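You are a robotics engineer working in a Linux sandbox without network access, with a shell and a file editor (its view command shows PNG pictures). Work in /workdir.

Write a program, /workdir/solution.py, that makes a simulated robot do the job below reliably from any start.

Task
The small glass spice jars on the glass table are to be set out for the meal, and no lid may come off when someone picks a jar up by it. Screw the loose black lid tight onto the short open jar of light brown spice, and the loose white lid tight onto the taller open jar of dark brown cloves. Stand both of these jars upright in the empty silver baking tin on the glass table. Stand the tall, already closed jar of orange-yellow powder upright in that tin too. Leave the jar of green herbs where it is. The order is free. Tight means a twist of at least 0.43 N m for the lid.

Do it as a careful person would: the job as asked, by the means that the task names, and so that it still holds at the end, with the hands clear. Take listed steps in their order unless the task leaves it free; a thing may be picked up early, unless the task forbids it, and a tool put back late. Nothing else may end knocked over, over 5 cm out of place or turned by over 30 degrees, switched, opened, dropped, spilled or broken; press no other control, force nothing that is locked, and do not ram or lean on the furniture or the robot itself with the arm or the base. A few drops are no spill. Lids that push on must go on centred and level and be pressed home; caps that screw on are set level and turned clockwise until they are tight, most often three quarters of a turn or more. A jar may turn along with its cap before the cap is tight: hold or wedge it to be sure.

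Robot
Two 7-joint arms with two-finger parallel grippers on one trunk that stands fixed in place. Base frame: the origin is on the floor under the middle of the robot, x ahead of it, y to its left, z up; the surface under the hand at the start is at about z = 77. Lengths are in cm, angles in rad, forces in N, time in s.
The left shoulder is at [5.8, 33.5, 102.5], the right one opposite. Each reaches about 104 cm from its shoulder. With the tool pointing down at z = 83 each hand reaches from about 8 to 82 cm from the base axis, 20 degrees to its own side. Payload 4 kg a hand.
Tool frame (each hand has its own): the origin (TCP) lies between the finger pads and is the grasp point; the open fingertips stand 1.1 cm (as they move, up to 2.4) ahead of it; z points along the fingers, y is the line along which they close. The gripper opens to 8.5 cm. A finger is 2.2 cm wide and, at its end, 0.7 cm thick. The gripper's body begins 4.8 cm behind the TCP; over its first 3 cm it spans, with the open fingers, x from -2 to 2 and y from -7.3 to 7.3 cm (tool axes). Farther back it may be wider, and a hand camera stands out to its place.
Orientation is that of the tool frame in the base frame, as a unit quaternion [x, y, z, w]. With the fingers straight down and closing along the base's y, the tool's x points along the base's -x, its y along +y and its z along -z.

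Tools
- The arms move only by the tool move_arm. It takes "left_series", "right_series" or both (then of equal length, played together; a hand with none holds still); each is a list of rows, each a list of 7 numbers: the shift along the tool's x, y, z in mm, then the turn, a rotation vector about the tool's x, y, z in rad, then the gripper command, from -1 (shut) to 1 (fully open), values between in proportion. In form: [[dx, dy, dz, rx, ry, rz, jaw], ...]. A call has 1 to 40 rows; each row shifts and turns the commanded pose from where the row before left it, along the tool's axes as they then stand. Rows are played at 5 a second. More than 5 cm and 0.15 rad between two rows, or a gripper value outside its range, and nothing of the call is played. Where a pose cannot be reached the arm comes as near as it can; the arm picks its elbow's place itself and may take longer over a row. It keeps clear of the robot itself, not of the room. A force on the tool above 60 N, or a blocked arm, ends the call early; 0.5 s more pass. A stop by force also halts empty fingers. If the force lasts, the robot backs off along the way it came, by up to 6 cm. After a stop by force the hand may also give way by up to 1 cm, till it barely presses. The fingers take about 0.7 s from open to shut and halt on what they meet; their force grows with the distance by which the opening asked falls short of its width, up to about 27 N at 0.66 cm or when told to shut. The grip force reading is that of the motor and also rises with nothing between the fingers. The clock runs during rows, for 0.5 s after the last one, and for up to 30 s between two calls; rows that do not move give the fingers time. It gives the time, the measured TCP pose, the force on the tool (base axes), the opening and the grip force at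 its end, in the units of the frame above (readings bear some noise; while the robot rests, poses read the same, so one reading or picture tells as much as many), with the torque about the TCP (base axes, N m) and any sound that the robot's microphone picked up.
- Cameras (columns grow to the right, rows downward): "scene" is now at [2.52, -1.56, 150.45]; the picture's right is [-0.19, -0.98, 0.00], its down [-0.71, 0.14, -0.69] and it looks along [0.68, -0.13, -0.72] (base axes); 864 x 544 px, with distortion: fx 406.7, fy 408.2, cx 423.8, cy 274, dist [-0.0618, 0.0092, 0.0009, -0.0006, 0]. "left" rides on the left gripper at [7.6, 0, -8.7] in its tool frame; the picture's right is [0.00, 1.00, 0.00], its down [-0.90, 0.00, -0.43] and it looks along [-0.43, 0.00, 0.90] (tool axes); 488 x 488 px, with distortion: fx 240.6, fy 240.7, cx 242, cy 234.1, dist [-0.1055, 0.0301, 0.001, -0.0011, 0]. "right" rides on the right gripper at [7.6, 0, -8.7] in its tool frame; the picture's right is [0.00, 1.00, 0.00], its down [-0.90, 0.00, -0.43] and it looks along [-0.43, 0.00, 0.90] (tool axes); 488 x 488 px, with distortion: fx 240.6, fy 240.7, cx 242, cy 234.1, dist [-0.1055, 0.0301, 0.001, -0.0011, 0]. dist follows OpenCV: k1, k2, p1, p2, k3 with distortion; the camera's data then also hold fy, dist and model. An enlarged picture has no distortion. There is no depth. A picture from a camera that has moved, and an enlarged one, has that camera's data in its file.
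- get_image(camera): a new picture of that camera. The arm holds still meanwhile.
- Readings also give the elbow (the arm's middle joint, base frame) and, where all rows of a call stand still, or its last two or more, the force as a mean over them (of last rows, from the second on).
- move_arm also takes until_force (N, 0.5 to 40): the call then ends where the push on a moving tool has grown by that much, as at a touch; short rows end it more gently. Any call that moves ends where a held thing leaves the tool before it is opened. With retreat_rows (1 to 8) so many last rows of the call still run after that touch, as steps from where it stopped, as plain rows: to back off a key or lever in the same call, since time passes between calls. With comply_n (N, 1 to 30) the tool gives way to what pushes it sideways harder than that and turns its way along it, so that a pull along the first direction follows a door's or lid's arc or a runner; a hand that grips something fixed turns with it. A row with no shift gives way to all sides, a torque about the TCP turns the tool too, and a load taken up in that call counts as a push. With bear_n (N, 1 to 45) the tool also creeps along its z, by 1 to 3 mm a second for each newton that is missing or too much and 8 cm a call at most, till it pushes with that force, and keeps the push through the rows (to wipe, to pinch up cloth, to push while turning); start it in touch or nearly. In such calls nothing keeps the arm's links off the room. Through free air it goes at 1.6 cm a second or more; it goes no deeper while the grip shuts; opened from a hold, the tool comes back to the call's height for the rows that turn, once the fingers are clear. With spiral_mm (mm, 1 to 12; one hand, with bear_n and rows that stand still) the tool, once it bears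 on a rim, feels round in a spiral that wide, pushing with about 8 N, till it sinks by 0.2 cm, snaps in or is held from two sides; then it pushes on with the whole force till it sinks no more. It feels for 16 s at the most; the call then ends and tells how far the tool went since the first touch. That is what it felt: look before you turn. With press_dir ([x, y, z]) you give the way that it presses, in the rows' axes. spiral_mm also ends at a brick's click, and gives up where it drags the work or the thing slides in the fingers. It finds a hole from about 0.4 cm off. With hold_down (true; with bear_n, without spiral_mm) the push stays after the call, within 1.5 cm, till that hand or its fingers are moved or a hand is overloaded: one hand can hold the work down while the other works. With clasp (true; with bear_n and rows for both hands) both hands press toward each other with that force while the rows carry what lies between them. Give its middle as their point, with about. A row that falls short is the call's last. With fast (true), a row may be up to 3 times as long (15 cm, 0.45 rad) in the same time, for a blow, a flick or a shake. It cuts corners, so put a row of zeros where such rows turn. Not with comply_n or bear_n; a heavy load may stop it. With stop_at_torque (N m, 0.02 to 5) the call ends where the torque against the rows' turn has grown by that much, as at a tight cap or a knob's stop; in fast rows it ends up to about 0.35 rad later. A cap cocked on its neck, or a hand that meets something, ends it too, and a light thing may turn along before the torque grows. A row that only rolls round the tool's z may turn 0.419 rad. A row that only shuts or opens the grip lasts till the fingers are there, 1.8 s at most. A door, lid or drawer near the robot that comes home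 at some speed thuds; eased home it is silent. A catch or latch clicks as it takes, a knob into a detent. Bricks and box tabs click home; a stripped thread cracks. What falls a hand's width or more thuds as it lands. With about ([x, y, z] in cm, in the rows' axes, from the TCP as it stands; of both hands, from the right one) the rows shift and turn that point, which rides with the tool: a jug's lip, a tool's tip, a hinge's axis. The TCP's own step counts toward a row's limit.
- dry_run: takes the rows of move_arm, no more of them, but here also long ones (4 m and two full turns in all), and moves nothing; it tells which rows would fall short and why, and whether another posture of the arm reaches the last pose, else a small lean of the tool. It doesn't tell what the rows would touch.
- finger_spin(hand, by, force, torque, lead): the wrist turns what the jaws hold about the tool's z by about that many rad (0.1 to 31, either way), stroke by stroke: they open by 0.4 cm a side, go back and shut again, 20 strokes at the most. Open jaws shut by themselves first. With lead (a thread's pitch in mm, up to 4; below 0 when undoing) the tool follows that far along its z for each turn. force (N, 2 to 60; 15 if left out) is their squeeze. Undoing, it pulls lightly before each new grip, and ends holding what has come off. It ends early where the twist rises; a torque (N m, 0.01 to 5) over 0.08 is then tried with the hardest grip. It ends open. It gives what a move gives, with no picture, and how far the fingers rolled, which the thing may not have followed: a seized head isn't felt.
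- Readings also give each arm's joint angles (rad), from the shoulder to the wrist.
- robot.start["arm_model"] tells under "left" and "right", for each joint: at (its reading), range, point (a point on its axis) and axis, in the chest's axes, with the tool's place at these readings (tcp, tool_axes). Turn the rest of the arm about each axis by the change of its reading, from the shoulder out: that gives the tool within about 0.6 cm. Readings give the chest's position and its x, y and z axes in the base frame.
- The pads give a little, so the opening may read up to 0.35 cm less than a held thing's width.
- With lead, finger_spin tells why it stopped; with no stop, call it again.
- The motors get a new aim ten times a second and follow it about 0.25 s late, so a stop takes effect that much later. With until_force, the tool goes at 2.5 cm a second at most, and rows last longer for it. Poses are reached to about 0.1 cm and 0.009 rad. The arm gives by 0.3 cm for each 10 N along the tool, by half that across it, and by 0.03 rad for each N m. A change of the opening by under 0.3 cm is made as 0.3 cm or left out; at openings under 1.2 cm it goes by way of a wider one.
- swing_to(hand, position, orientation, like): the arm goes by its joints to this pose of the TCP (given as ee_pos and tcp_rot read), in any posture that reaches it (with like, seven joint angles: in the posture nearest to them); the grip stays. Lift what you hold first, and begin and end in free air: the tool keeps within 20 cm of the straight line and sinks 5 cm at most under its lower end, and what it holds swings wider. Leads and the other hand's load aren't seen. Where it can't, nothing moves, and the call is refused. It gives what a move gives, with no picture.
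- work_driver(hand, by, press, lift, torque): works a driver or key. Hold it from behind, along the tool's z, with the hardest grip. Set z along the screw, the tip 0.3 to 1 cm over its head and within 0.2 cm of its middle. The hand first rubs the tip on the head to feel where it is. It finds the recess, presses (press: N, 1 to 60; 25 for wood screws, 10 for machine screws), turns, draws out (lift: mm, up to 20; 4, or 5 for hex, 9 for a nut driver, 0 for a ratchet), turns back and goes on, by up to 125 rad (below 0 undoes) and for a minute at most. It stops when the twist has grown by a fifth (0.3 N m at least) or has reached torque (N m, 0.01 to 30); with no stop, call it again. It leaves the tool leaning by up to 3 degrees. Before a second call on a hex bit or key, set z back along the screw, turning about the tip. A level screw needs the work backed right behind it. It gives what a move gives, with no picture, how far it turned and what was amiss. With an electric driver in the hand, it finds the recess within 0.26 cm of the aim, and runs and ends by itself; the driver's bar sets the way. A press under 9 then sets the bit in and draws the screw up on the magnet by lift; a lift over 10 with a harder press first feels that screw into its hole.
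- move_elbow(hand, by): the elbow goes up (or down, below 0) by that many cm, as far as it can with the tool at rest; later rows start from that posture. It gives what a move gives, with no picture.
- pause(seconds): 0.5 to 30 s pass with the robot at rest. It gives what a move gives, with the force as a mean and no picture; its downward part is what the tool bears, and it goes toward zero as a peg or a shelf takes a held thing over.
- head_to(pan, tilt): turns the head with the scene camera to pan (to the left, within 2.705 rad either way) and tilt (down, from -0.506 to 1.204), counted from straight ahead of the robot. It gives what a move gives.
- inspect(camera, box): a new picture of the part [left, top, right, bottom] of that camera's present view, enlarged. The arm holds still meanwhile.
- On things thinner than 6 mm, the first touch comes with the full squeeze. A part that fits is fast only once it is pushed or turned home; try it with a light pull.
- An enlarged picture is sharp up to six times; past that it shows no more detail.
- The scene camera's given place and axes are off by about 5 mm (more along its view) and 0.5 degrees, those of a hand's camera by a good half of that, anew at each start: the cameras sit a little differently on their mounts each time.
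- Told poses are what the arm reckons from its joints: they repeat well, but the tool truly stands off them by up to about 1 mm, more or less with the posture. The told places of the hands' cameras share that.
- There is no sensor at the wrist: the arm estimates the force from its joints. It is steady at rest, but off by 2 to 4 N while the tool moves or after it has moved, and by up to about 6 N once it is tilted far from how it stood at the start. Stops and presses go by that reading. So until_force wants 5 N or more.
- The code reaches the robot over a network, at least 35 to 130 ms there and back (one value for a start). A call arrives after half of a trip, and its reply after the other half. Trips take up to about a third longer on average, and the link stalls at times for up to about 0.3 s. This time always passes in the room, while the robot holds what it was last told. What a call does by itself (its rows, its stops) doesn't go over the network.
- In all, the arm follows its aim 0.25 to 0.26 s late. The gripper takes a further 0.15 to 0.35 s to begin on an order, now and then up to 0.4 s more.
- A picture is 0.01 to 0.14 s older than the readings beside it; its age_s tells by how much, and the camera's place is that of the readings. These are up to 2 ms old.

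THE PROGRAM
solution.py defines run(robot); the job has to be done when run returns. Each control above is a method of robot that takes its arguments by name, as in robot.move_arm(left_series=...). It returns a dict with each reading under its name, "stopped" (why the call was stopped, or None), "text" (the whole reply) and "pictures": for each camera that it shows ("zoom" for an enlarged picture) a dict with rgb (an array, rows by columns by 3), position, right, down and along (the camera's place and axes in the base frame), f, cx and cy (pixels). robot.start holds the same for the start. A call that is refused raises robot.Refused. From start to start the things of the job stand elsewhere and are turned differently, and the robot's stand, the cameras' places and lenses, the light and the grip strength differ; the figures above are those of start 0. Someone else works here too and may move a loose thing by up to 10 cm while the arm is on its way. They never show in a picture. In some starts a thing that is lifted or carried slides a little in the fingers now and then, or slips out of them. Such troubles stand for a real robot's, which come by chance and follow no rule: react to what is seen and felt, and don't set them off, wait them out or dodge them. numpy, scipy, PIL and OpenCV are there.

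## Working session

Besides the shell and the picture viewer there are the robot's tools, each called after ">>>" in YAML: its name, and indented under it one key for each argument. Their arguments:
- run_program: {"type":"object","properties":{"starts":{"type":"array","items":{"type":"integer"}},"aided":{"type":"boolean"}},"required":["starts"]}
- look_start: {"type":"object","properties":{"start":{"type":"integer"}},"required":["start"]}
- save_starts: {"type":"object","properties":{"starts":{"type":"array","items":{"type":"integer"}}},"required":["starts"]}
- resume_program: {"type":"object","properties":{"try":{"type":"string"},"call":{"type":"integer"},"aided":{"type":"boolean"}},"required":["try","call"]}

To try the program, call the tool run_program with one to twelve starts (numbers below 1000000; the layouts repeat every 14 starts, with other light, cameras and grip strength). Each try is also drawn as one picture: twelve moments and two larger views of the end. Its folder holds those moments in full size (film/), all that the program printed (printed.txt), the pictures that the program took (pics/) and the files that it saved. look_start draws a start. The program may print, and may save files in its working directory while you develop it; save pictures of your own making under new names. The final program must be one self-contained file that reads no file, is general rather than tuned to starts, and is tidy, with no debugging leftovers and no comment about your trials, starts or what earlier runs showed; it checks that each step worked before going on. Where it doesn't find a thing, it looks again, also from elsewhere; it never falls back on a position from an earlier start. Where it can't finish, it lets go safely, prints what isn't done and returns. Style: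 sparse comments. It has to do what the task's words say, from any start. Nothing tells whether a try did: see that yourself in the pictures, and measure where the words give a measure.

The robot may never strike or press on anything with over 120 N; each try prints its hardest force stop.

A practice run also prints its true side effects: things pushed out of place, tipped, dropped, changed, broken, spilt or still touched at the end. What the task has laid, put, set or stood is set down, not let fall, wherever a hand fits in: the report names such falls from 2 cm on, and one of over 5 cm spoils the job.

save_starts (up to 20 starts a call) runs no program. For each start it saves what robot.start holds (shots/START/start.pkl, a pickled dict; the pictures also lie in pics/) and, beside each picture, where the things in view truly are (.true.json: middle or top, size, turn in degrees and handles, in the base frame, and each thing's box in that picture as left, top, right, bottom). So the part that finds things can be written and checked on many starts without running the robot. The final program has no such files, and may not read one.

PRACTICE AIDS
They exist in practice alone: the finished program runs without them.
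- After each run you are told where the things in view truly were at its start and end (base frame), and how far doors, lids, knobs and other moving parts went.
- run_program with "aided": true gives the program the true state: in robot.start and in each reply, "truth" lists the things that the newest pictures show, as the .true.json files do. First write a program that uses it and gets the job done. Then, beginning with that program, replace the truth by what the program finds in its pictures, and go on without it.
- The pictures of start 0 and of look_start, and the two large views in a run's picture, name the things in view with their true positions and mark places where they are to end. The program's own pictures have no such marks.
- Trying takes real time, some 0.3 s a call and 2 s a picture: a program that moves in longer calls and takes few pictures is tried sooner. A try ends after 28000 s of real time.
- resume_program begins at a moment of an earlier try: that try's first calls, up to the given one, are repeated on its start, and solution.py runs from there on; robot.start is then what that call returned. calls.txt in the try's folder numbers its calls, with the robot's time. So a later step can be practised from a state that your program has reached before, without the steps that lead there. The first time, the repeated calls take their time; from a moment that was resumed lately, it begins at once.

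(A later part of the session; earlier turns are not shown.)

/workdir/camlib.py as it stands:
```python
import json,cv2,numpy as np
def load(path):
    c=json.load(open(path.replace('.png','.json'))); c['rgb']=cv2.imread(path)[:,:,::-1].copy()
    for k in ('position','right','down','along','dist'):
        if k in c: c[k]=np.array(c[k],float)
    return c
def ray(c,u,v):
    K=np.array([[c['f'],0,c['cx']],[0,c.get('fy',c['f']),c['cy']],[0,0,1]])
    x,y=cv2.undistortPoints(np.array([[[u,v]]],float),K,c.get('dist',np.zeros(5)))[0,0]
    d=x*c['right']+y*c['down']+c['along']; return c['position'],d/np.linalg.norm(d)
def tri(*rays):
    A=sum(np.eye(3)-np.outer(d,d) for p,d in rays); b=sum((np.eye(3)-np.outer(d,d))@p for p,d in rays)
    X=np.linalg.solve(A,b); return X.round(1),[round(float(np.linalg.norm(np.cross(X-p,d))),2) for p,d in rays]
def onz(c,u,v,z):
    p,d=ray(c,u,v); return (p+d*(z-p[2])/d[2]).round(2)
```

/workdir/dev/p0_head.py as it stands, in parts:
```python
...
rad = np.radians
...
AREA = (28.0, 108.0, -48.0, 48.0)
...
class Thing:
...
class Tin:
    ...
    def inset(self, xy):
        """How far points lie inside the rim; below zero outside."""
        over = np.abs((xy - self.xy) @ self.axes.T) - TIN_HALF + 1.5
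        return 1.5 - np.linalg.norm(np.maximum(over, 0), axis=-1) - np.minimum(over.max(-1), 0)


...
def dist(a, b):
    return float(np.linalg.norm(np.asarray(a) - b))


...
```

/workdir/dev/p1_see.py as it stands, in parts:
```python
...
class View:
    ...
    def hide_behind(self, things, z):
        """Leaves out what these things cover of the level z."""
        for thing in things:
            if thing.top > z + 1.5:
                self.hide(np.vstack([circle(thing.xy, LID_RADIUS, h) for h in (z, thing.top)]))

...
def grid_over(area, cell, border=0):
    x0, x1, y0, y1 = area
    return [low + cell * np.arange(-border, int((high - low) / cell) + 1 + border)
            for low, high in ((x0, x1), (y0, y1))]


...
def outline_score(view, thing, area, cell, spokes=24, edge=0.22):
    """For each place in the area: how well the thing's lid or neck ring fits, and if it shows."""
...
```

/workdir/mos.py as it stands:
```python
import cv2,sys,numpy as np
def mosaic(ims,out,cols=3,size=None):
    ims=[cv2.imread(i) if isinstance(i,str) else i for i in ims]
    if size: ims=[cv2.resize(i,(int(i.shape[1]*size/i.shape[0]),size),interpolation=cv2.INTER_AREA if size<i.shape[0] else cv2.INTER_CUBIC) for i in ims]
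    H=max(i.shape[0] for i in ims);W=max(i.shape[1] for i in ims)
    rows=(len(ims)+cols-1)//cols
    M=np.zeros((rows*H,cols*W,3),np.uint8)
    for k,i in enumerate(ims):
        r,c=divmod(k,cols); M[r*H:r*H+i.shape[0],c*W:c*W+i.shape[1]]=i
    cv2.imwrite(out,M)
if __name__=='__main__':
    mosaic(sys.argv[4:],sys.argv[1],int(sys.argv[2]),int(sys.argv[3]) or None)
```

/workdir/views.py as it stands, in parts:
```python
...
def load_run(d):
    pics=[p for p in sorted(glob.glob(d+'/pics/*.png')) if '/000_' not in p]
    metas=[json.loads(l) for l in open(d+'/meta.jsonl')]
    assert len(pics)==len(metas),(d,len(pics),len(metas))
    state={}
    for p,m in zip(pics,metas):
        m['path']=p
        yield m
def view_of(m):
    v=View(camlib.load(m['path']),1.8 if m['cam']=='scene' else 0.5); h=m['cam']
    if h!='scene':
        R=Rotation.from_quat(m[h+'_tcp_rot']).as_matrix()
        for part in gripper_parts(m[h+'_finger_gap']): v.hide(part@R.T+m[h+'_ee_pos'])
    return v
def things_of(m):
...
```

```bash
cd /workdir && cat dev/p5_job.py
```

```text
# ---------------------------------------------------------------- the job

class Job:
    def __init__(self, robot):
        self.link = Link(robot)
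        self.turner, self.holder = self.hands = Hand(self.link, "left"), Hand(self.link, "right")
        self.jars = [
            Thing("jar of orange-yellow powder", 11.2, 0, "orange", tight=True),
            Thing("jar of cloves", 9.2, 1, "brown", Thing("white lid", LID_HEIGHT, 1, is_lid=True)),
            Thing("jar of light brown spice", 6.8, -1, None, Thing("black lid", LID_HEIGHT, -1, is_lid=True))]
        self.herbs = Thing("jar of herbs", 8.2, 0)
        self.layout = Layout(self.jars + [self.herbs])

    # ---- looking

    def overview(self):
        x0, x1, y0, y1 = AREA
        self.link.call("head_to", pan=0.0, tilt=0.87)
        whole = View(self.link.call("get_image", camera="scene")["pictures"]["scene"], 1.8)
        corners = whole.project(box((x0 + 4, x1 - 10), (y0 + 16, y1 - 16), (TABLE, TABLE + 6)))
        low = np.maximum(corners.min(0), 0)
        high = np.minimum(corners.max(0), whole.image.shape[1::-1])
        zoom = self.link.call("inspect", camera="scene", box=[int(v) for v in (*low, *high)])
        return View(zoom["pictures"]["zoom"], 1.8)

    def survey(self, thorough):
        """Finds everything anew, from further lookouts as long as something is in doubt."""
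        layout, views = self.layout, []
        for lookout in LOOKOUTS:
            move_together({hand: lookout[hand.side] for hand in self.hands})
            views += [hand.look() for hand in self.hands]
            if lookout is LOOKOUTS[0]:
                views.append(self.overview())
            if thorough and lookout is not LOOKOUTS[-1]:
                continue
            tin, tin_score = search_tin(views, AREA, layout.tin)
            results = search_all(views, layout.things)
            if tin_score > 0.36 and all(results[t][1] > SURE for t in results if t is not self.herbs):
                break
        if tin_score < 0.28:
            raise Setback("the baking tin was not found")
        layout.tin = tin
        for thing, (xy, score) in results.items():
            thing.found = score > SEEN
            if thing.found and (thing.xy is None or dist(xy, thing.xy) > 1.2):
                thing.xy = xy
            if thing.found:
                thing.base = tin.floor(xy)
        for jar in self.jars:
            if jar.is_open and jar.xy is not None and results[jar.lid][1] < SURE:
                self.look_on_top(views, jar)
        if layout.known_top is None:
            layout.mark_table([t for t in layout.others(self.herbs) if t.found])

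    def look_on_top(self, views, jar):
        """A lid that is not on the table may have slipped onto its jar."""
        on_top = replace(jar.lid, xy=None, base=jar.height - 0.2)
        xy, score = search(views, on_top, around(jar.xy, 2.0))
        if score > 0.7:
            jar.lid.xy, jar.lid.base, jar.lid.found, jar.found = xy, on_top.base, True, True

    def spot(self, hand, thing):
        """Where the hand's camera has the thing; it and the jars must still be where they were."""
        view, layout = hand.look(), self.layout
        for other in sorted(layout.others(hand.load, self.turner.load), key=lambda t: -t.height):
            if other is not thing and (other.is_lid or not other.found):
                continue
            apart = [t for t in layout.others(other) if dist(t.xy, other.xy) > 4.0]
            view.hide_behind(apart, other.top)
            xy, score = search([view], other, around(other.xy, 11.0), apart)
            if other is thing:
                if score < SEEN or dist(xy, thing.xy) > 2.0:
                    raise Setback(f"the {thing.name} is not where it was")
                place = pinpoint(view, thing, xy)
            elif score > 0.8 and dist(xy, other.xy) > 2.5 and view.is_above(xy, other.top):
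                raise Setback(f"the {other.name} has been moved")
        return place

    def centre_on(self, hand, thing, heading):
        """Looks from two opposite sides, which cancels the camera's error; ends at heading."""
        away = heading - np.pi * np.sign(heading - hand.outward(thing.xy) or 1)
        places = []
        for side in (away, heading):
            self.travel(hand, np.array([*thing.xy, HOVER, side, 0.0]))
            places.append(self.spot(hand, thing))
        thing.xy = np.mean(places, axis=0)

    # ---- taking and leaving

    def park(self, hand):
        if dist(hand.pose[:3], PARKED[hand.side][:3]) > 1.0:
            hand.move(hovering(hand.pose), PARKED[hand.side])

    def make_way_for(self, hand):
        self.park(self.holder if hand is self.turner else self.turner)

    def travel(self, hand, pose):
        self.make_way_for(hand)
        hand.move(hovering(hand.pose), hovering(pose))

    def take(self, hand, thing, pose):
        above = raised(pose, thing.top + 3.2 - pose[2])
        hand.set_gap(opening(thing))
        hand.move(above, step=0.5, until_force=9.0)
        self.spot(hand, thing)
        if thing.is_lid:
            hand.settle(above)
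        hand.move(pose, step=0.5, until_force=9.0)
        hand.grip(thing, 2 * thing.radius)
        hand.load, hand.taken_at = thing, pose

    def carry(self, hand, way):
        hand.move(way[0], step=1.0)
        hand.move(*way[1:], step=1.0, turn=0.1)

    def leave(self, hand, pose):
        thing = hand.load
        if not hand.touch(raised(pose, -1.5)) or hand.pose[2] > pose[2] + 1.6:
            raise Setback(f"the {thing.name} has no level place to stand")
        hand.load, thing.xy, thing.base = None, pose[:2], self.layout.tin.floor(pose[:2])
        hand.set_gap(opening(thing))
        hand.move(raised(hand.pose, 2.0), hovering(pose), step=3.0)
        thing.xy = self.spot(hand, thing)

    def transfer(self, thing, goals):
        """Sets the thing down at one of the goals; tells whether a hand could reach both."""
        for hand, take, leave in self.layout.transfers(self.hands, thing, goals)[:8]:
            self.make_way_for(hand)
            if hand.can_follow([hovering(take), take, raised(leave, 4), leave]):
                self.travel(hand, take)
                take[:2] = thing.xy = self.spot(hand, thing)
                self.take(hand, thing, take)
                self.carry(hand, self.layout.route(hand, thing, take, leave))
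                self.leave(hand, leave)
                return True
        return False

    def relocate(self, thing, fit):
        """Moves the thing to a free place on the table; fit gives a place's extra cost."""
        goals = [(xy, cost + fit(xy)) for xy, cost in self.layout.free_places(thing)
                 if dist(xy, thing.xy) > 2.0]
        if not self.transfer(thing, [goal for goal in goals if np.isfinite(goal[1])]):
            raise Setback(f"neither hand can move the {thing.name}")

    def stow(self, jar):
        """One step toward a jar in the tin: stands it there, brings it nearer, or makes room."""
        layout = self.layout
        if self.transfer(jar, layout.slots(jar)):
            return
        if dist(jar.xy, EASY_REACH) > 10:
            return self.relocate(jar, lambda xy: 0.15 * dist(xy, EASY_REACH))
        for other in sorted(filter(layout.in_tin, self.jars), key=lambda t: dist(t.xy, layout.tin.xy)):
            if self.transfer(other, [slot for slot in layout.slots(other) if dist(slot[0], other.xy) > 1.5]):
                break
        raise Setback(f"the {jar.name} could not be stood in the tin")

    def let_go(self):
        """Opens both hands and lifts them clear; what they carry goes back where it stood."""
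        for hand in self.hands:
            if hand.load:
                hand.follow([raised(hand.pose, 1.5)], step=1.0)
                continue
            if hand.jaw < 0:
                hand.set_gap(7.0 if hand is self.turner else 8.5)
            hand.sync()
            if hand.pose[4] > rad(68):
                hand.follow([hand.pose - [*STANDOFF * frame(hand.pose)[:, 2], 0, 0]], step=1.5)
                hand.follow([hovering(hand.pose), PARKED[hand.side]])
            hand.follow([hovering(hand.pose)], step=3.0)
        for hand in self.hands:
            if hand.load:
                way = self.layout.route(hand, hand.load, hand.pose, hand.taken_at)
                hand.follow([raised(p, max(hand.pose[2] - p[2], 0)) for p in way], step=1.0)
                hand.follow([raised(hand.taken_at, -1.5)], step=0.3, until_force=6.0)
                hand.set_gap(opening(hand.load))
                hand.load = None
                hand.follow([hovering(hand.pose)], step=3.0)

    # ---- lids

    def lies_top_up(self, lid):
        """Feels for the lid's top with the shut fingers."""
        hand = self.turner
        on_top = np.array([*lid.xy, lid.top + tip_length(0), hand.pose[3], 0.0])
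        hand.set_gap(0.0)
        hand.move(raised(on_top, 1.5), step=0.5, until_force=9.0)
        met = hand.touch(raised(on_top, -0.8)) and hand.pose[2] > on_top[2] - 0.55
        hand.move(raised(on_top, 2.5), step=1.0)
        return met

    def turn_over(self, hand, lid, heading):
        self.centre_on(hand, lid, heading)
        turns = quarter_turns(lid.xy, heading)
        above = raised(turns[0][0], 3.0)
        lid.top_up = None
        hand.set_gap(opening(lid))
        hand.move(hovering(above))
        hand.move(above, step=0.5, until_force=9.0)
        hand.settle(above)
        for take, up, over, down in turns:
            hand.move(take, step=0.5, turn=0.08)
            hand.grip(lid, 2 * LID_RADIUS)
            hand.move(up, over, step=0.5, turn=0.08)
            hand.touch(raised(down, -0.7))
            hand.set_gap(5.6)
        hand.move(raised(hand.pose, 3.0), hovering(np.r_[hand.pose[:4], 0.0]), step=2.0)

    def right_lid(self, lid):
        """Turns an upturned lid over, or first moves it to where there is room for that."""
        _, hand, heading = self.layout.flip_cost(self.hands, lid, lid.xy)
        if hand and not lid.base:
            self.turn_over(hand, lid, heading)
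        else:
            self.relocate(lid, lambda xy: self.layout.flip_cost(self.hands, lid, xy)[0])

    def fetch_lid(self, jar, heading):
        """Takes the lid by its middle and brings it to the far side of its jar."""
        hand, lid, layout = self.turner, jar.lid, self.layout
        turn = heading if lid.base > 1 else layout.grips(hand, lid, lid.xy, 0.0)[1][3]
        self.centre_on(hand, lid, turn)
        if not lid.top_up and lid.base < 1:
            lid.top_up = self.lies_top_up(lid)
            if not lid.top_up:
                raise Setback(f"the {lid.name} lies upside down")
        take = grasp_pose(lid, lid.xy, lid.base, turn, 0.0)
        self.take(hand, lid, take)
        beside = grasp_pose(lid, jar.xy + 6.5 * unit(heading), 0.0, heading, 0.0)
        self.carry(hand, layout.route(hand, lid, take, beside))

    # ---- screwing

    def hold(self, jar, heading):
        hand, ready = self.holder, holding_pose(jar.xy, heading, STANDOFF)
        hand.set_gap(8.5)
        hand.move(np.r_[hand.pose[:3], heading, 0.0], raised(ready, 12.0) - [*6 * unit(heading), 0, 0, 0])
        hand.move(raised(ready, 8.0))
        self.spot(hand, jar)
        hand.move(ready, step=1.5)
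        hand.move(holding_pose(jar.xy, heading, 1.0), step=0.5, until_force=9.0)
        hand.settle(holding_pose(jar.xy, heading, 1.0))
        hand.move(holding_pose(jar.xy, heading), step=0.5)
        hand.grip(jar, 2 * JAR_RADIUS)

    def seat(self, jar, heading):
        """Sets the lid level on the neck and lets it sink in."""
        hand, lid = self.turner, jar.lid
        above = grasp_pose(lid, jar.xy, jar.height + 1.0, heading + STROKE / 2, 0.0)
        aside = np.r_[unit(above[3]), 0, 0, 0]

        def land(pose):
            hand.move(pose, step=1.0)
            hand.settle(pose)
            if not hand.touch(raised(pose, -2.8)):
                raise Setback(f"the {lid.name} did not meet the jar")
            return hand.pose[2]

        # The lid may have slid in the fingers, so its depth counts from a touch on the rim.
        height = max(hand.pose[2], above[2] + 0.8)
        hand.move(*(raised(pose, height - pose[2]) for pose in (hand.pose, above + 1.1 * aside)), step=1.0)
        rim = land(above + 1.1 * aside)
        for shift in (0.0, 0.6, -0.6):
            hand.move(raised(hand.pose, 1.0), step=0.5)
            if land(above + shift * aside) > rim - 0.35:
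                hand.play([[0.0] * 6 + [hand.jaw]] * 10, bear_n=10.0, spiral_mm=6.0)
                hand.sync()
                hand.check_load()
            if hand.pose[2] < rim - 0.35:
                hand.load, jar.capped = None, True
                return
        lid.top_up = None
        raise Setback(f"the {lid.name} did not go onto the neck")

    def regrip(self, jar, heading):
        hand = self.turner
        goal = np.array([*jar.xy, jar.top + 1.25, heading, 0.0])
        hand.set_gap(5.8)
        hand.move(goal, step=1.0)
        hand.settle(goal)
        hand.grip(jar.lid, 2 * LID_RADIUS)

    def run_down(self, jar, heading):
        """Turns the lid clockwise, stroke by stroke, till it resists; gives the angle."""
        hand, turned = self.turner, 0.0
        for _ in range(9):
            self.regrip(jar, heading + STROKE / 2)
            before = hand.pose[3]
            stopped = hand.follow([hand.pose - [0, 0, 0, STROKE, 0]], bear_n=7.0, stop_at_torque=0.45)
            turned += before - hand.measured()[0][3]
            if stopped:
                break
        return turned

    def twist(self):
        """The torque between the hands about the jar's axis, as each of them feels it."""
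        return np.array([self.turner.read("torque")[2], -self.holder.read("torque")[2]])

    def tighten(self, jar, heading):
        """Turns on in small steps; gives the torque that each hand felt at the end."""
        hand = self.turner
        self.regrip(jar, heading + STROKE / 2)
        self.link.call("pause", seconds=0.5)
        rest = self.twist()
        for _ in range(22):
            hand.follow([hand.pose - [0, 0, 0, rad(1.5), 0]])
            felt = self.twist() - rest
            if felt.mean() > TIGHTEN_TO and felt.min() > TIGHT + 0.1:
                break
        return felt

    def try_pull(self, jar):
        hand, lid = self.turner, jar.lid
        start = hand.pose
        if not hand.touch(raised(start, 1.5), force=7.0):
            hand.load, jar.capped = lid, False
            raise Setback(f"the {lid.name} came off again")
        hand.follow([start], step=0.3)

    def close(self, jar):
        """One step toward a tight lid: makes room to work, or screws the lid on."""
        layout, lid = self.layout, jar.lid

        def hold_cost(xy):
            return layout.hold_cost(self.holder, self.turner, jar, xy)

        heading = hold_cost(jar.xy)[1]
        if heading is None or layout.in_tin(jar):
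            return self.relocate(jar, lambda xy: hold_cost(xy + 0.8 * unit(self.turner.outward(xy)))[0])
        if jar.is_open and lid.top_up is False:
            return self.right_lid(lid)
        if jar.is_open and lid.base < 1 and layout.grips(self.turner, lid, lid.xy, 0.0)[1] is None:
            return self.relocate(lid, lambda xy: 0 if dist(xy, self.turner.shoulder[:2]) < 63 else np.inf)
        if jar.capped or lid.base < 1:
            self.centre_on(self.turner, jar, heading)
        if jar.is_open:
            self.fetch_lid(jar, heading)
        self.hold(jar, heading)
        if jar.is_open:
            self.seat(jar, heading)
        self.run_down(jar, heading)
        felt = self.tighten(jar, heading)
        self.try_pull(jar)
        if felt.min() < TIGHT + 0.05:
            raise Setback(f"the {lid.name} took only {felt.min():.2f} N m")
        jar.tight = True
        print(f"The {lid.name} is tightened to {felt.mean():.2f} N m.")

    # ---- the whole

    def unfinished(self):
        return [jar for jar in self.jars if not (jar.tight and self.layout.in_tin(jar))]

    def work(self):
        failures, thorough = Counter(), False
        for _ in range(MAX_STEPS):
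            jar = None
            try:
                self.let_go()
                self.survey(thorough)
                ready = [jar for jar in self.unfinished() if failures[jar] < MAX_FAILURES
                         and jar.found and (not jar.is_open or jar.lid.found)]
                if not ready:
                    break
                jar, thorough = min(ready, key=lambda jar: failures[jar] // 2), False
                if jar.tight:
                    self.stow(jar)
                else:
                    self.close(jar)
            except Setback as setback:
                print(f"Looking again: {setback}.")
                failures[jar] += 1
                thorough = True
                if failures[None] >= MAX_FAILURES:
                    break
        with suppress(Setback):
            self.let_go()
        for jar in self.unfinished():
            print(f"Not done: the {jar.name} is not {'in the tin' if jar.tight else 'closed tight'}.")


def run(robot):
    Job(robot).work()
```

```bash
cd /workdir && cat dev/dbg.py; echo ------; cat views.py; echo ------; cat survey_eval.py; echo ------; cat perview.py; echo -----; cat ls.sh; nproc; ls runs | tr '\n' ' '
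```

```text
# ---- development logging
import json, os, time as _time, traceback as _tb
np.set_printoptions(precision=2, suppress=True, linewidth=200)
_log = open("log.txt", "w", buffering=1)
_meta = open("meta.jsonl", "w", buffering=1)
def LOG(*a): print(*a, file=_log)
_call = Link.call
_n = [0]
_last = []
def _changes(r):
    out = []
    for t in r.get("truth", []):
        c = np.array(t["centre"], float)
        same = [p for p in _last if p["name"] == t["name"]]
        p = min(same, key=lambda p: dist(p["centre"], c), default=None)
        if p is not None and dist(p["centre"], c) < 0.15 and abs(p["tilt"] - t["tilt"]) < 2:
            continue
        s = f"{t['name'][:5]}{t['centre']}T{t['tilt']}".replace(" ", "")
        for h in ("left", "right"):
            R = Rotation.from_quat(r[h + "_tcp_rot"]).as_matrix()
            if dist(r[h + "_ee_pos"], c) < 6 and r[h + "_finger_gap"] < 5.5:
                s += f"in{h[0]}{(c - r[h + '_ee_pos']) @ R}"
        out.append(s)
        if p is not None and (t["name"] != "lid" or len(same) > 1):
            _last.remove(p)
        _last.append(t)
    return " ".join(out)
def _logged(self, name, **kw):
    r = _call(self, name, **kw); _n[0] += 1
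    who = ">".join(f.name for f in _tb.extract_stack()[:-1] if f.name not in ("run", "work", "<module>", "_run_code", "_run_module_as_main", "play", "follow", "wrapped", "_run"))
    s = f"{_n[0]} {name} [{who}] "
    if name in ("move_arm", "pause"):
        for h in ("left", "right"):
            if f"{h}_series" in kw or name == "pause":
                R = Rotation.from_quat(r[h + "_tcp_rot"]).as_matrix()
                s += f"t{r['time']} {h[0]} p{r[h+'_ee_pos']} az{np.degrees(np.arctan2(R[0,1],-R[1,1])):.1f} ln{np.degrees(np.arccos(np.clip(-R[2,2],-1,1))):.1f} F{r[h+'_force']} Tz{r['left_torque'][2]}/{r['right_torque'][2]} g{r[h+'_finger_gap']}/{r[h+'_grip_force']} "
        s += " ".join(f"{k}={v}" for k, v in kw.items() if not k.endswith("series"))
        for line in r["text"].split("\n"):
            if not line.startswith(("left_", "right_", "chest", "head pan", "time", "left joints", "right joints", "stops so far", "truth")):
                s += " || " + line[:300]
    elif name == "dry_run":
        s += r["text"][:200]
    if ("tighten" in who or "run_down" in who or "try_pull" in who) and "regrip" not in who and "truth" in r:
        near = [t for t in r["truth"] if dist(t["centre"][:2], r["left_ee_pos"][:2]) < 2 and t["centre"][2] > 77]
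        LOG("    YAW", [(t["name"][:5], t.get("turn", t.get("yaw"))) for t in near], r["left_torque"][2], r["right_torque"][2])
    LOG(s)
    if "truth" in r and "left_ee_pos" in r:
        c = _changes(r)
        if c: LOG("    TRUTH", c)
    if name in ("get_image", "inspect"):
        keep = {k: v for k, v in self.readings.items() if k.endswith(("ee_pos", "tcp_rot", "finger_gap")) or k == "truth"}
        print(json.dumps(dict(keep, n=_n[0], who=who, cam=kw["camera"], kind=name), default=lambda a: np.asarray(a).tolist()), file=_meta)
    return r
Link.call = _logged
def _wrap(name):
    f = globals()[name]
    def wrapped(*a, **k):
        r = f(*a, **k); LOG("   ", name, getattr(a[1], "name", ""), r); return r
    globals()[name] = wrapped
for _name in ("search", "pinpoint", "search_tin"): _wrap(_name)
_init = Setback.__init__
def _sb(self, msg): LOG("!!!", msg); _init(self, msg)
Setback.__init__ = _sb
------
import json,glob,sys,time
import camlib
exec(''.join(open(f'dev/{f}.py').read() for f in ('p0_head','p1_see','p2_shape')))
np.set_printoptions(precision=2,suppress=True)
def load_run(d):
    pics=[p for p in sorted(glob.glob(d+'/pics/*.png')) if '/000_' not in p]
    metas=[json.loads(l) for l in open(d+'/meta.jsonl')]
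    assert len(pics)==len(metas),(d,len(pics),len(metas))
    state={}
    for p,m in zip(pics,metas):
        m['path']=p
        yield m
def view_of(m):
    v=View(camlib.load(m['path']),1.8 if m['cam']=='scene' else 0.5); h=m['cam']
    if h!='scene':
        R=Rotation.from_quat(m[h+'_tcp_rot']).as_matrix()
        for part in gripper_parts(m[h+'_finger_gap']): v.hide(part@R.T+m[h+'_ee_pos'])
    return v
def things_of(m):
    "Things with true places, as far as this picture shows them"
    out=[];T=m['truth'];lids=[t for t in T if t['name']=='lid']
    for t in T:
        c=np.array(t['centre']);on=[l for l in lids if dist(l['centre'][:2],c[:2])<0.5 and l is not t]
        if t['name']=='turmeric jar': th=Thing('turm',11.2,0,'orange')
        elif t['name']=='oregano jar': th=Thing('herb',8.2,0)
        elif t['name']=='cloves jar': th=Thing('clovC',9.55,1,'brown') if on or c[2]>81.8 else Thing('clovO',9.2,1,'brown',lid=1)
        elif t['name']=='cumin jar': th=Thing('cumC',7.15,-1) if on or c[2]>80.6 else Thing('cumO',6.8,-1,lid=1)
        elif t['name']=='lid' and c[2]<78:
            v=view_of(m);col,seen=v.plane(c[:1],c[1:2],78.3)
            if not seen[0,0]: continue
            th=Thing('white',1.3,1,is_lid=True) if col[0,0,0]>5.0 else Thing('black',1.3,-1,is_lid=True)
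        else: continue
        th.xy=c[:2];out.append(th)
    return out
------
from survey_dbg import *
import multiprocessing as mp, copy
src=open('dev/p1_see.py').read(); src=src[src.index('def search_tin'):]
exec(src.replace('def search_tin(views, area, last, cell=0.4)','def false_tin(views, area, last, true, cell=0.4)').replace("        i, j = np.unravel","        score[np.hypot(xs[:,None]-true[0],ys[None]-true[1])<3]=0\n        i, j = np.unravel"))
def one(d):
    out=[];herb=[t for m in load_run(d) for t in m['truth'] if t['name']=='oregano jar'][0]
    for g in groups(d):
        vs=[view_of(m) for m in g];ts={t.name:t for m in g for t in things_of(m)};line=''
        ts['herb']=Thing('herb',8.2,0,xy=np.array(herb['centre'][:2]))
        T=[t for m in g for t in m['truth'] if t['name']=='baking tin'][0]['centre'][:2];tin0=Tin(np.array(T),rad(135))
        done=[]
        for t in ts.values(): t.base=0.4*(tin0.inset(t.xy)>0)
        for t in sorted(ts.values(),key=lambda t:-t.top):
            for v in vs: v.hide_behind(done,t.top)
            u=copy.copy(t);u.xy=None
            xy,s=search(vs,u,around(t.xy,2));xf,f=search(vs,u,AREA,done+[t])
            line+=' %s %.2f/%.2f'%(t.name,s,f)+('(d%.0f)'%dist(xf,t.xy) if f>0.6 else '');done.append(t)
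        tin,s=search_tin(vs,AREA,None);f,fs=false_tin(vs,AREA,None,T)
        out.append(d[9:]+line+' tin %.2f e%.1f y%.0f/%.2f d%.0f'%(s,dist(tin.xy,T),np.degrees(tin.yaw),fs,dist(f.xy,T)))
    return out
if __name__=='__main__':
    with mp.Pool(2) as p:
        for o in p.imap(one,sys.argv[1:]): print('\n'.join(o),flush=True)
------
from views import *
import multiprocessing as mp
def one(d):
    out=[]
    for m in load_run(d):
        if 'survey' not in m['who']:
            if out: break
            continue
        if m['cam']=='scene' and m['kind']!='inspect': continue
        v=view_of(m); line=f"{d[9:]} {m['cam'][0]} "
        for t in sorted(things_of(m),key=lambda t:t.name):
            area=around(t.xy,3.0); sc,shown=outline_score(v,t,area,0.1); xs,ys=grid_over(area,0.1)
            i,j=np.unravel_index(sc.argmax(),sc.shape)
            line+=f" {t.name[:5]} {sc[i,j]:.2f}({xs[i]-t.xy[0]:+.1f},{ys[j]-t.xy[1]:+.1f})"+('' if shown[i,j] else '?')
        out.append(line)
    return out
if __name__=='__main__':
    with mp.Pool(2) as p:
        for o in p.imap(one,sys.argv[1:]): print('\n'.join(o))
-----
#!/bin/bash
# ls.sh run from to
awk -v a=$2 -v b=$3 '/^[0-9]/{n=$1} n>=a&&n<=b' runs/$1/log.txt | sed -e 's/move_arm //' -e 's/, /,/g' | cut -c1-${4:-200}
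2
002_start0 003_start0 004_start0 005_start0 006_start0 007_start0 008_start1 008_start11 008_start13 008_start2 008_start3 008_start4 008_start5 008_start6 008_start8 008_start9 009_start0 010_start0 010_start1 010_start2 010_start3 010_start4 010_start5 011_start10 011_start11 011_start12 011_start13 011_start6 011_start7 011_start8 011_start9 012_start13 012_start9 013_start20 013_start21 013_start22 013_start23 013_start24 013_start25 013_start26 013_start27 014_start27 015_start28 015_start29 015_start30 015_start31 015_start32 015_start33 015_start34 015_start35 015_start36 015_start39 015_start40 015_start41 
```

```bash
cd /workdir && cat plansim.py; echo ------; cat moved.py; echo -----; cat recheck_eval.py; cat patches/*
```

```text
"""Offline run of the planner alone over the layouts, with noise and moved things."""
import sys,pickle,json,glob,time,numpy as np,io,contextlib
from multiprocessing import Pool
ns={}
exec(''.join(open(f'dev/{p}.py').read() for p in 'p0_head p1_see p2_shape p3_hand p4_plan p5_job'.split()),ns)
globals().update(ns)
L={0:(74.2,10.6,49.9,9.8,67,-9.3,55.2,-6.7),1:(74.2,10.6,63.7,-2.1,75.4,-16.8,59.5,-11.8),2:(74.2,3.5,47.5,4.4,70.2,-17.7,52.8,-11.3),
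3:(74.2,10.6,57.5,8,72.8,-14.2,60.3,-13.2),4:(74.2,10.6,51.3,15.9,65.2,-12.3,52.5,-8),5:(74.2,10.6,48.8,12.3,70.3,-8.1,54,1.8),
6:(77.8,7.1,46.8,4.5,72.6,-10.8,57.1,-10.3),7:(74.2,10.6,56.4,.9,72.3,-7.6,60.4,-13.4),8:(81.3,10.6,53.6,9.8,79.9,-8.3,61.2,-7.9),
9:(74.2,10.6,48.8,9.6,67.2,-7.4,57.3,-1.3),10:(74.2,10.6,64,-.5,74.5,-17.5,59,-12.8),11:(74.2,17.7,56.1,26,71.1,-2.8,61.1,2.7),
12:(74.2,10.6,56.1,17.7,77,-13.2,64.3,-3.7),13:(81.3,10.6,65.1,5.2,82.2,-14.1,67,-9.8)}
class R:
    start=pickle.load(open('shots/0/start.pkl','rb'))
class Fake(Job):
    def __init__(s,lay,seed,mode):
        super().__init__(R); s.rng=np.random.default_rng(seed); v=np.array(L[lay]).reshape(4,2); s.mode=mode
        tin=v[0]; t,c,m=s.jars; s.bias=s.rng.normal(0,.4,2)
        s.tinxy=tin; s.true={c:v[1],m:v[2],t:v[3],c.lid:tin+(-30.4,-12),m.lid:tin+(-10.6,-31.8),s.herbs:tin+(16.3,-19.1)}
        s.log=[]; s.n=0; s.when=s.rng.integers(1,6); s.lifts=[]; s.corner=tin+(-30.4,-12); s.flipped=None
    def let_go(s): pass
    def ok(s,xy,k):
        d=xy-s.corner
        return d@unit(rad(45))>-3 and d@unit(rad(-45))>-22 and d@unit(rad(-45))<31 and (k=='tin' or Tin(s.tinxy,rad(135)).inset(xy)<-3.2) and all(dist(xy,p)>5.8 for q,p in s.true.items() if q is not k and q in s.layout.things)
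    def survey(s,thorough):
        s.n+=1
        if s.mode and s.n==s.when+1:
            c=[t for t in s.layout.things if t is not s.herbs and not s.layout.in_tin(t) and (s.mode==1 or t.is_lid)]
            if c:
                k=c[s.rng.integers(len(c))]
                for _ in range(50):
                    xy=s.true[k]+s.rng.uniform(3,10)*unit(s.rng.uniform(0,7))
                    if s.ok(xy,k): s.true[k]=xy; s.log.append(f'MOVED {k.name[-5:]}{xy.round()}'); break
                if s.mode==2: k.top_up=None; s.flipped=k
        s.layout.tin=Tin(s.tinxy+s.bias,rad(135))
        for t in s.layout.things:
            t.xy=s.true[t]+s.rng.normal(0,.15,2); t.found=True; t.base=s.layout.tin.floor(t.xy)
        if s.layout.known_top is None: s.layout.mark_table(s.layout.others(s.herbs))
    def make_way_for(s,h): pass
    def travel(s,h,p): pass
    def spot(s,h,t): return s.true[t]+s.rng.normal(0,.15,2)
    def take(s,h,t,p): h.load=t; h.taken_at=p
    def carry(s,h,way): s.lifts.append((h.load.name[-5:],round(float(way[0][2]-h.taken_at[2]),1),round(float(max(w[2] for w in way)-h.taken_at[2]),1)))
    def leave(s,h,p):
        t=h.load; s.true[t]=p[:2]+s.rng.normal(0,.15,2); t.xy=s.true[t]; h.load=None
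        s.log.append(f'{t.name[-5:]}:{h.side[0]}{np.degrees(p[4]):.0f}{p[:2].round().astype(int)}')
    def hold(s,j,h): pass
    def seat(s,j,h): s.turner.load=None; j.capped=True; s.log.append('cap')
    def run_down(s,j,h): return 5
    def tighten(s,j,h): return np.array([.8,.8])
    def try_pull(s,j): pass
    def lies_top_up(s,lid): return s.flipped is not lid
    def turn_over(s,hand,lid,heading): s.flipped=None; lid.top_up=None; s.log.append(f'flip:{hand.side[0]}{np.degrees(heading):.0f}')
ns['Hand'].can_follow=lambda s,g:True
def one(a):
    j=Fake(*a); t=time.time(); o=io.StringIO()
    with contextlib.redirect_stdout(o): j.work()
    sb=[l[15:] for l in o.getvalue().split('\n') if l.startswith('Look')]
    return a,not j.unfinished(),j.n,sb,j.log,j.lifts,time.time()-t
if __name__=='__main__':
    mode=int(sys.argv[1]); n=int(sys.argv[2]); verbose=len(sys.argv)>3
    lays=[int(x) for x in sys.argv[4].split(',')] if len(sys.argv)>4 else L
    with Pool(2) as p: res=p.map(one,[(l,100*l+k,mode) for l in lays for k in range(n)],1)
    for a,ok,steps,sb,log,lifts,t in res:
        if verbose and sys.argv[3]!='q' or not ok or len(sb)>(mode==2) or steps>10+4*(mode==2): print(a,ok,steps,f'{t:.0f}s',sb[:3],' '.join(log[:16]),lifts if verbose and sys.argv[3]=='l' else '')
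    print('ok',sum(r[1] for r in res),'of',len(res),'steps',np.mean([r[2] for r in res]),'time',np.mean([r[6] for r in res]))
------
import sys,json,numpy as np,glob
for d in sys.argv[1:]:
    seq={}
    for l in open(d+'/meta.jsonl'):
        m=json.loads(l)
        for t in m.get('truth',[]):
            if t['name']=='lid': continue
            s=seq.setdefault(t['name'],[])
            if not s or np.linalg.norm(np.subtract(s[-1][1],t['centre']))>0.9: s.append((m['n'],t['centre']))
    print(d[5:],' | '.join(k[:5]+' '+' '.join('%d:%.0f,%.0f'%(n,c[0],c[1]) for n,c in s) for k,s in sorted(seq.items())))
-----
from views import *
import collections
S=collections.defaultdict(list);tg=collections.defaultdict(list)
for d in sorted(glob.glob('runs/01[01]_start*'))[::1]:
    for m in load_run(d):
        if m['cam']=='scene' or 'survey' in m['who']: continue
        v=view_of(m);ts=things_of(m)
        for t in ts:
            shown=outline_score(v,t,around(t.xy,0.1),0.14)[1].all()
            if not shown: continue
            xy,s=search([v],t,around(t.xy,1.5));xf,f=search([v],t,around(t.xy,11),[o.xy for o in ts])
            sideways=dist(v.origin[:2],t.xy)/(v.origin[2]-t.top)
            S[t.name].append((s,f,dist(xy,t.xy),sideways,m['path']))
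import pickle;pickle.dump(dict(S),open('/tmp/S.pkl','wb'))
for k,v in S.items():
    a=np.array([x[:4] for x in v])
    for lo,hi in((0,0.6),(0.6,1.2),(1.2,9)):
        b=a[(a[:,3]>=lo)&(a[:,3]<hi)]
        if len(b): print(k,lo,len(b),'true',np.percentile(b[:,0],[0,5,25,50]),'false',np.percentile(b[:,1],[50,95,99,100]),'err',np.percentile(b[:,2],[50,95,100]))

_init0 = Job.__init__
def _init1(self, robot):
    _init0(self, robot)
    self.jars[1].lid.top_up = None
Job.__init__ = _init1
_close0 = Job.close
def _close1(self, jar):
    if jar is self.jars[2]: raise SystemExit
    return _close0(self, jar)
Job.close = _close1
_stow0 = Job.stow
def _stow1(self, jar):
    if jar is self.jars[1]: raise KeyboardInterrupt
    return _stow0(self, jar)
Job.stow = _stow1
def run(robot):
    try: Job(robot).work()
    except (KeyboardInterrupt, SystemExit): print("test over")
```

```bash
cd /workdir && cat survey_dbg.py; cat runs/015_start34/printed.txt | head -30; ./ls.sh 015_start34 0 40 260
```

```text
from views import *
from mos import mosaic
def groups(d):
    group=[]
    for m in load_run(d):
        if 'survey' in m['who'] and not (m['cam']=='scene' and m['kind']=='get_image'):
            group.append(m)
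            if m['kind']=='inspect': yield group[-3:]; group=[]
if __name__=='__main__':
  ims=[]
  for spec in sys.argv[1:]:
    d,k,n=spec.split(':');g=list(groups('runs/'+d))[int(k)];vs=[view_of(m) for m in g];ts={t.name:t for m in g for t in things_of(m)};t=ts[n]
    xf,f=search(vs,t,AREA,[o.xy for o in ts.values()])
    for c in (t.xy,xf):
      for m,v in zip(g,vs):
        xs,ys=grid_over(around(c,7),0.075);G=np.stack(np.meshgrid(xs,ys,[t.top],indexing='ij'),-1)[:,:,0]
        im=cv2.remap(cv2.imread(m['path']),v.project(G),None,cv2.INTER_CUBIC)
        cv2.putText(im,'%s %.2f'%(n,search([v],t,around(c,0.3))[1]),(3,14),0,.5,(0,255,0));ims.append(im)
    print(spec,t.xy,xf,f)
  mosaic(ims,'/tmp/m.png',6)
The white lid is tightened to 0.87 N m.
Not done: the jar of light brown spice is not closed tight.
1 [survey>move_together] t3.6 l p[56.92,29.02,110.02] az-89.8 ln35.2 F[-0.3,0.9,0.2] Tz0.08/-0.05 g8.52/0.0 t3.6 r p[58.02,-28.01,110.01] az89.9 ln32.1 F[-1.4,0.0,-1.7] Tz0.08/-0.05 g8.52/0.1 
    TRUTH cumin[72.6,-10.8,80.4]T0 bakin[77.8,7.1,78.5]T0 clove[46.8,4.5,81.6]T0 turme[57.1,-10.3,82.6]T0 lid[67.2,-24.7,77.6]T0 lid[47.4,-4.9,77.6]T0
2 get_image [survey>look] 
3 get_image [survey>look] 
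4 head_to [survey>overview] 
5 get_image [survey>overview] 
6 inspect [survey>overview] 
    search_tin  (Tin(xy=array([76.8, 6.4]),yaw=np.float64(2.356194490192345)),0.46393027901649475)
    search jar of orange-yellow powder (array([ 56.98,-10.34]),0.7156692345937093)
    search jar of cloves (array([47.32, 4.78]),0.6534291903177897)
    search jar of herbs (array([ 92.54,-12.44]),0.5803908904393514)
    search jar of light brown spice (array([ 72.94,-10.48]),0.6533255577087402)
    search white lid (array([47.6 ,-4.88]),0.8220272064208984)
    search black lid (array([ 66.92,-24.62]),0.6975420316060384)
7 [survey>move_together] t12.0 l p[65.98,21.94,106.01] az-55.0 ln32.1 F[0.0,1.5,1.5] Tz-0.13/0.09 g8.52/0.1 t12.0 r p[65.98,-22.0,105.99] az50.0 ln31.9 F[-0.1,0.3,-2.7] Tz-0.13/0.09 g8.52/0.1 
    TRUTH orega[94.0,-12.0,81.1]T0
8 get_image [survey>look] 
9 get_image [survey>look] 
    search_tin  (Tin(xy=array([76.8, 6.4]),yaw=np.float64(2.356194490192345)),0.5071831345558167)
    search jar of orange-yellow powder (array([ 57.12,-10.06]),0.6875461578369141)
    search jar of cloves (array([47.18, 4.64]),0.6438246726989746)
    search jar of herbs (array([ 92.82,-12.72]),0.5779203772544861)
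    search jar of light brown spice (array([ 72.94,-10.34]),0.612310791015625)
    search white lid (array([47.6 ,-4.74]),0.8265039443969726)
    search black lid (array([ 66.92,-24.48]),0.674428653717041)
10 [survey>move_together] t20.5 l p[44.01,20.1,106.11] az-65.1 ln24.8 F[1.5,0.7,2.4] Tz-0.15/0.02 g8.52/0.0 t20.5 r p[45.98,-24.0,106.04] az60.0 ln25.1 F[-0.4,1.0,-0.2] Tz-0.15/0.02 g8.52/0.1 
11 get_image [survey>look] 
12 get_image [survey>look] 
    search_tin  (Tin(xy=array([76.8, 6.4]),yaw=np.float64(2.356194490192345)),0.5289422273635864)
    search jar of orange-yellow powder (array([ 56.84,-10.34]),0.6525444984436035)
    search jar of cloves (array([47.04, 4.64]),0.6019020761762347)
    search jar of herbs (array([ 92.82,-12.72]),0.5779203772544861)
    search jar of light brown spice (array([ 72.94,-10.34]),0.521818478902181)
    search white lid (array([47.46,-4.74]),0.7772699083600726)
    search black lid (array([ 66.78,-24.48]),0.6756370067596436)
13 [stow>transfer>make_way_for>park>move] t30.1 r p[42.0,-42.05,108.05] az59.9 ln0.3 F[-0.9,-2.0,1.8] Tz-0.11/0.05 g8.52/0.1 
14 dry_run [stow>transfer>can_follow] every row is in reach
15 [stow>transfer>travel>move] t32.9 l p[56.81,-10.41,96.23] az-41.1 ln9.7 F[-1.7,3.1,1.8] Tz-0.01/0.07 g8.52/0.1 
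16 get_image [stow>transfer>spot>look] 
    search jar of orange-yellow powder (array([57.32,-9.86]),1.0581236600875854)
    pinpoint jar of orange-yellow powder [57.26 -9.94]
    search jar of cloves (array([45.56, 4.42]),0.2)
17 [stow>transfer>take>set_gap] t34.0 l p[56.82,-10.44,96.36] az-40.7 ln10.0 F[-1.5,2.9,0.7] Tz-0.08/0.06 g8.04/0.1 
18 [stow>transfer>take>move] t37.0 l p[57.19,-9.96,91.26] az-40.7 ln10.0 F[-0.7,1.7,1.1] Tz-0.01/0.07 g8.04/0.1 until_force=9.0
19 get_image [stow>transfer>take>spot>look] 
    search jar of orange-yellow powder (array([ 57.32,-10.02]),1.10841805934906)
    pinpoint jar of orange-yellow powder [ 57.27 -10.02]
    search jar of cloves (array([45.56, 4.42]),0.2)
20 [stow>transfer>take>move] t40.5 l p[57.19,-9.93,84.97] az-40.7 ln10.0 F[0.2,0.3,1.2] Tz-0.08/0.06 g8.04/0.0 until_force=9.0
21 [stow>transfer>take>grip>set_gap] t42.5 l p[57.17,-9.96,85.0] az-40.7 ln9.9 F[-0.2,0.6,1.1] Tz-0.02/0.06 g5.2/25.0 
    TRUTH turme[57.2,-10.1,82.6]T0inl[-0.3   0.08  2.38]
22 [stow>transfer>carry>move] t44.0 l p[57.13,-9.95,87.21] az-40.7 ln9.9 F[-0.5,1.1,-1.8] Tz-0.1/0.06 g5.2/24.9 
    TRUTH turme[57.2,-10.0,84.8]T0inl[-0.33 -0.02  2.39]
23 [stow>transfer>carry>move] t51.9 l p[73.88,14.91,89.15] az-15.3 ln9.9 F[1.4,2.2,-0.4] Tz-0.15/0.06 g5.2/25.0 
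    TRUTH turme[74.0,14.9,86.8]T0inl[-0.29 -0.03  2.34]
24 [stow>transfer>leave>touch] t55.9 l p[73.9,14.84,85.39] az-15.4 ln9.9 F[1.7,1.3,0.2] Tz-0.09/0.06 g5.2/24.8 until_force=6.0 || stopped in row 17 (left hand): the force on the tool changed by as much as was asked; the commanded pose now lies on the row's lin
    TRUTH turme[74.1,14.8,83.0]T0inl[-0.21 -0.02  2.39]
25 [stow>transfer>leave>set_gap] t57.1 l p[73.91,14.84,85.41] az-15.4 ln9.9 F[1.7,0.9,2.1] Tz-0.09/0.06 g8.04/0.0 
26 [stow>transfer>leave>move] t59.1 l p[73.91,14.89,96.51] az-15.3 ln10.1 F[0.5,1.8,-1.1] Tz-0.09/0.06 g8.04/0.1 
27 get_image [stow>transfer>leave>spot>look] 
    search jar of orange-yellow powder (array([74.17,15.23]),1.1748940467834472)
    pinpoint jar of orange-yellow powder [74.19 15.16]
    search jar of cloves (array([45.56, 4.42]),0.2)
28 [survey>move_together] t62.5 l p[57.02,29.08,110.08] az-90.3 ln34.9 F[0.9,0.7,1.0] Tz-0.14/0.09 g8.04/0.0 t62.5 r p[57.95,-28.0,109.96] az89.7 ln31.9 F[-0.2,-0.2,-2.0] Tz-0.14/0.09 g8.52/0.0 
29 get_image [survey>look] 
30 get_image [survey>look] 
31 head_to [survey>overview] 
32 get_image [survey>overview] 
33 inspect [survey>overview] 
    search_tin  (Tin(xy=array([76.8, 6.4]),yaw=np.float64(2.356194490192345)),0.4929226803779602)
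    search jar of orange-yellow powder (array([74.34,15.14]),0.8639683246612548)
    search jar of cloves (array([47.18, 4.64]),0.856227986017863)
    search jar of herbs (array([ 92.54,-12.58]),0.5771984259287516)
    search jar of light brown spice (array([ 72.94,-10.48]),0.652457078297933)
    search white lid (array([47.46,-5.02]),1.0401784896850585)
    search black lid (array([ 66.92,-24.48]),0.9099961439768474)
34 [survey>move_together] t70.8 l p[66.12,21.98,105.97] az-54.7 ln32.2 F[-0.4,1.8,1.2] Tz-0.18/0.05 g8.04/0.1 t70.8 r p[66.04,-21.99,106.03] az50.3 ln31.9 F[0.0,-0.3,-0.6] Tz-0.18/0.05 g8.52/0.2 
35 get_image [survey>look] 
36 get_image [survey>look] 
    search_tin  (Tin(xy=array([76.8, 6.4]),yaw=np.float64(2.356194490192345)),0.5292826759815217)
    search jar of orange-yellow powder (array([74.2,15. ]),0.850548267364502)
    search jar of cloves (array([47.04, 4.5 ]),0.8544774055480957)
    search jar of herbs (array([ 92.54,-12.3 ]),0.5640964508056641)
    search jar of light brown spice (array([ 72.94,-10.34]),0.6114907741546631)
    search white lid (array([47.6 ,-4.88]),1.030405330657959)
    search black lid (array([ 66.92,-24.48]),0.8783576011657714)
37 [survey>move_together] t80.2 l p[44.0,20.03,105.9] az-64.8 ln24.9 F[-0.7,1.1,1.5] Tz-0.04/-0.17 g8.04/0.2 t80.2 r p[45.94,-23.93,105.91] az60.0 ln25.1 F[0.9,0.2,-2.2] Tz-0.04/-0.17 g8.52/0.0 
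38 get_image [survey>look] 
39 get_image [survey>look] 
    search_tin  (Tin(xy=array([76.8, 6.4]),yaw=np.float64(2.356194490192345)),0.5441115665435792)
    search jar of orange-yellow powder (array([74.2,15. ]),0.898891560236613)
    search jar of cloves (array([47.04, 4.5 ]),0.8068228312901089)
    search jar of herbs (array([ 92.26,-12.3 ]),0.5811578432718912)
    search jar of light brown spice (array([ 72.8 ,-10.34]),0.5223641395568848)
    search white lid (array([47.46,-4.88]),0.9878314426967076)
    search black lid (array([ 66.78,-24.48]),0.878959846496582)
40 [close>centre_on>travel>make_way_for>park>move] t90.9 r p[42.02,-42.09,107.95] az59.9 ln0.2 F[-0.7,-1.3,0.1] Tz-0.03/-0.08 g8.52/0.0 
```

```bash
cd /workdir && cat > slack_eval.py <<'EOF'
from views import *
import multiprocessing as mp, copy, pickle
def groups(d):
    g=[]
    for m in load_run(d):
        if 'survey' in m['who']:
            if m['cam']=='scene' and m['kind']=='get_image': continue
            if g and g[-1]['n']<m['n']-3: yield g; g=[]
            g.append(m)
        elif g: yield g; g=[]
    if g: yield g
SL=(0.5,0.9,1.2)
def one(d):
    out=[];herb=[t for m in load_run(d) for t in m['truth'] if t['name']=='oregano jar'][0]
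    for gi,g in enumerate(groups(d)):
        if gi not in (0,2,5): continue
        ts={t.name:t for m in g for t in things_of(m)}
        ts['herb']=Thing('herb',8.2,0,xy=np.array(herb['centre'][:2]))
        T=[t for m in g for t in m['truth'] if t['name']=='baking tin'][0]['centre'][:2];tin0=Tin(np.array(T),rad(135))
        for t in ts.values(): t.base=0.4*(tin0.inset(t.xy)>0)
        for n in {3,len(g)}:
            vs=[view_of(m) for m in g[:n]];done=[]
            for t in sorted(ts.values(),key=lambda t:-t.top):
                for v in vs: v.hide_behind(done,t.top)
                u=copy.copy(t);u.xy=None
                xs,ys=grid_over(AREA,0.14)
                sc=[outline_score(v,u,AREA,0.14) for v in vs]
                for sl in SL:
                    total=weight=0
                    for v,(score,shown) in zip(vs,sc):
                        s=1.8 if v.slack>1.5 else sl
                        spread = maximum_filter(score, 2 * int(s / 0.14) + 1)
                        total = total + cv2.GaussianBlur(spread.astype(np.float32), (0, 0), 0.3 / 0.14) * shown
                        weight = weight + shown
                    f=total/np.maximum(weight,2)
                    for o in done: f[np.hypot(xs[:,None]-o.xy[0],ys[None]-o.xy[1])<3.5]=0
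                    D=np.hypot(xs[:,None]-t.xy[0],ys[None]-t.xy[1])
                    a=np.where(D<2.5,f,0);i,j=np.unravel_index(a.argmax(),a.shape)
                    b=np.where(D>3.5,f,0);k,l=np.unravel_index(b.argmax(),b.shape)
                    w=np.maximum(a-0.95*a.max(),0);cen=np.array([w.sum(1)@xs,w.sum(0)@ys])/max(w.sum(),1e-9)
                    out.append((d[5:],gi,n,t.name,sl,a.max(),D[i,j],b.max(),D[k,l],dist(cen,t.xy)))
                done.append(t)
    return out
if __name__=='__main__':
    with mp.Pool(2) as p: res=sum(p.map(one,sys.argv[1:],1),[])
    pickle.dump(res,open('/tmp/slack.pkl','wb'))
    for name in sorted({r[3] for r in res}):
        for sl in SL:
            a=np.array([r[5:] for r in res if r[3]==name and r[4]==sl])
            print(name,sl,len(a),'true',np.percentile(a[:,0],[0,5,50]),'err',np.percentile(a[:,1],[50,95,100]),'cen',np.percentile(a[:,4],[50,95,100]),'false',np.percentile(a[:,2],[50,95,100]),'margin',np.percentile(a[:,0]-a[:,2],[0,5,50]))
EOF
OMP_NUM_THREADS=1 timeout 570 python3 slack_eval.py runs/015_* runs/013_* runs/012_*
```

```text
multiprocessing.pool.RemoteTraceback: 
"""
Traceback (most recent call last):
  File "/workdir/slack_eval.py", line 19, in one
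    T=[t for m in g for t in m['truth'] if t['name']=='baking tin'][0]['centre'][:2];tin0=Tin(np.array(T),rad(135))
      ~~~~~~~~~~~~~~~~~~~~~~~~~~~~~~~~~~~~~~~~~~~~~~~~~~~~~~~~~~~~~^^^
IndexError: list index out of range
"""

The above exception was the direct cause of the following exception:

Traceback (most recent call last):
  File "/workdir/slack_eval.py", line 45, in <module>
    with mp.Pool(2) as p: res=sum(p.map(one,sys.argv[1:],1),[])
                                  ~~~~~^^^^^^^^^^^^^^^^^^^^
IndexError: list index out of range
```

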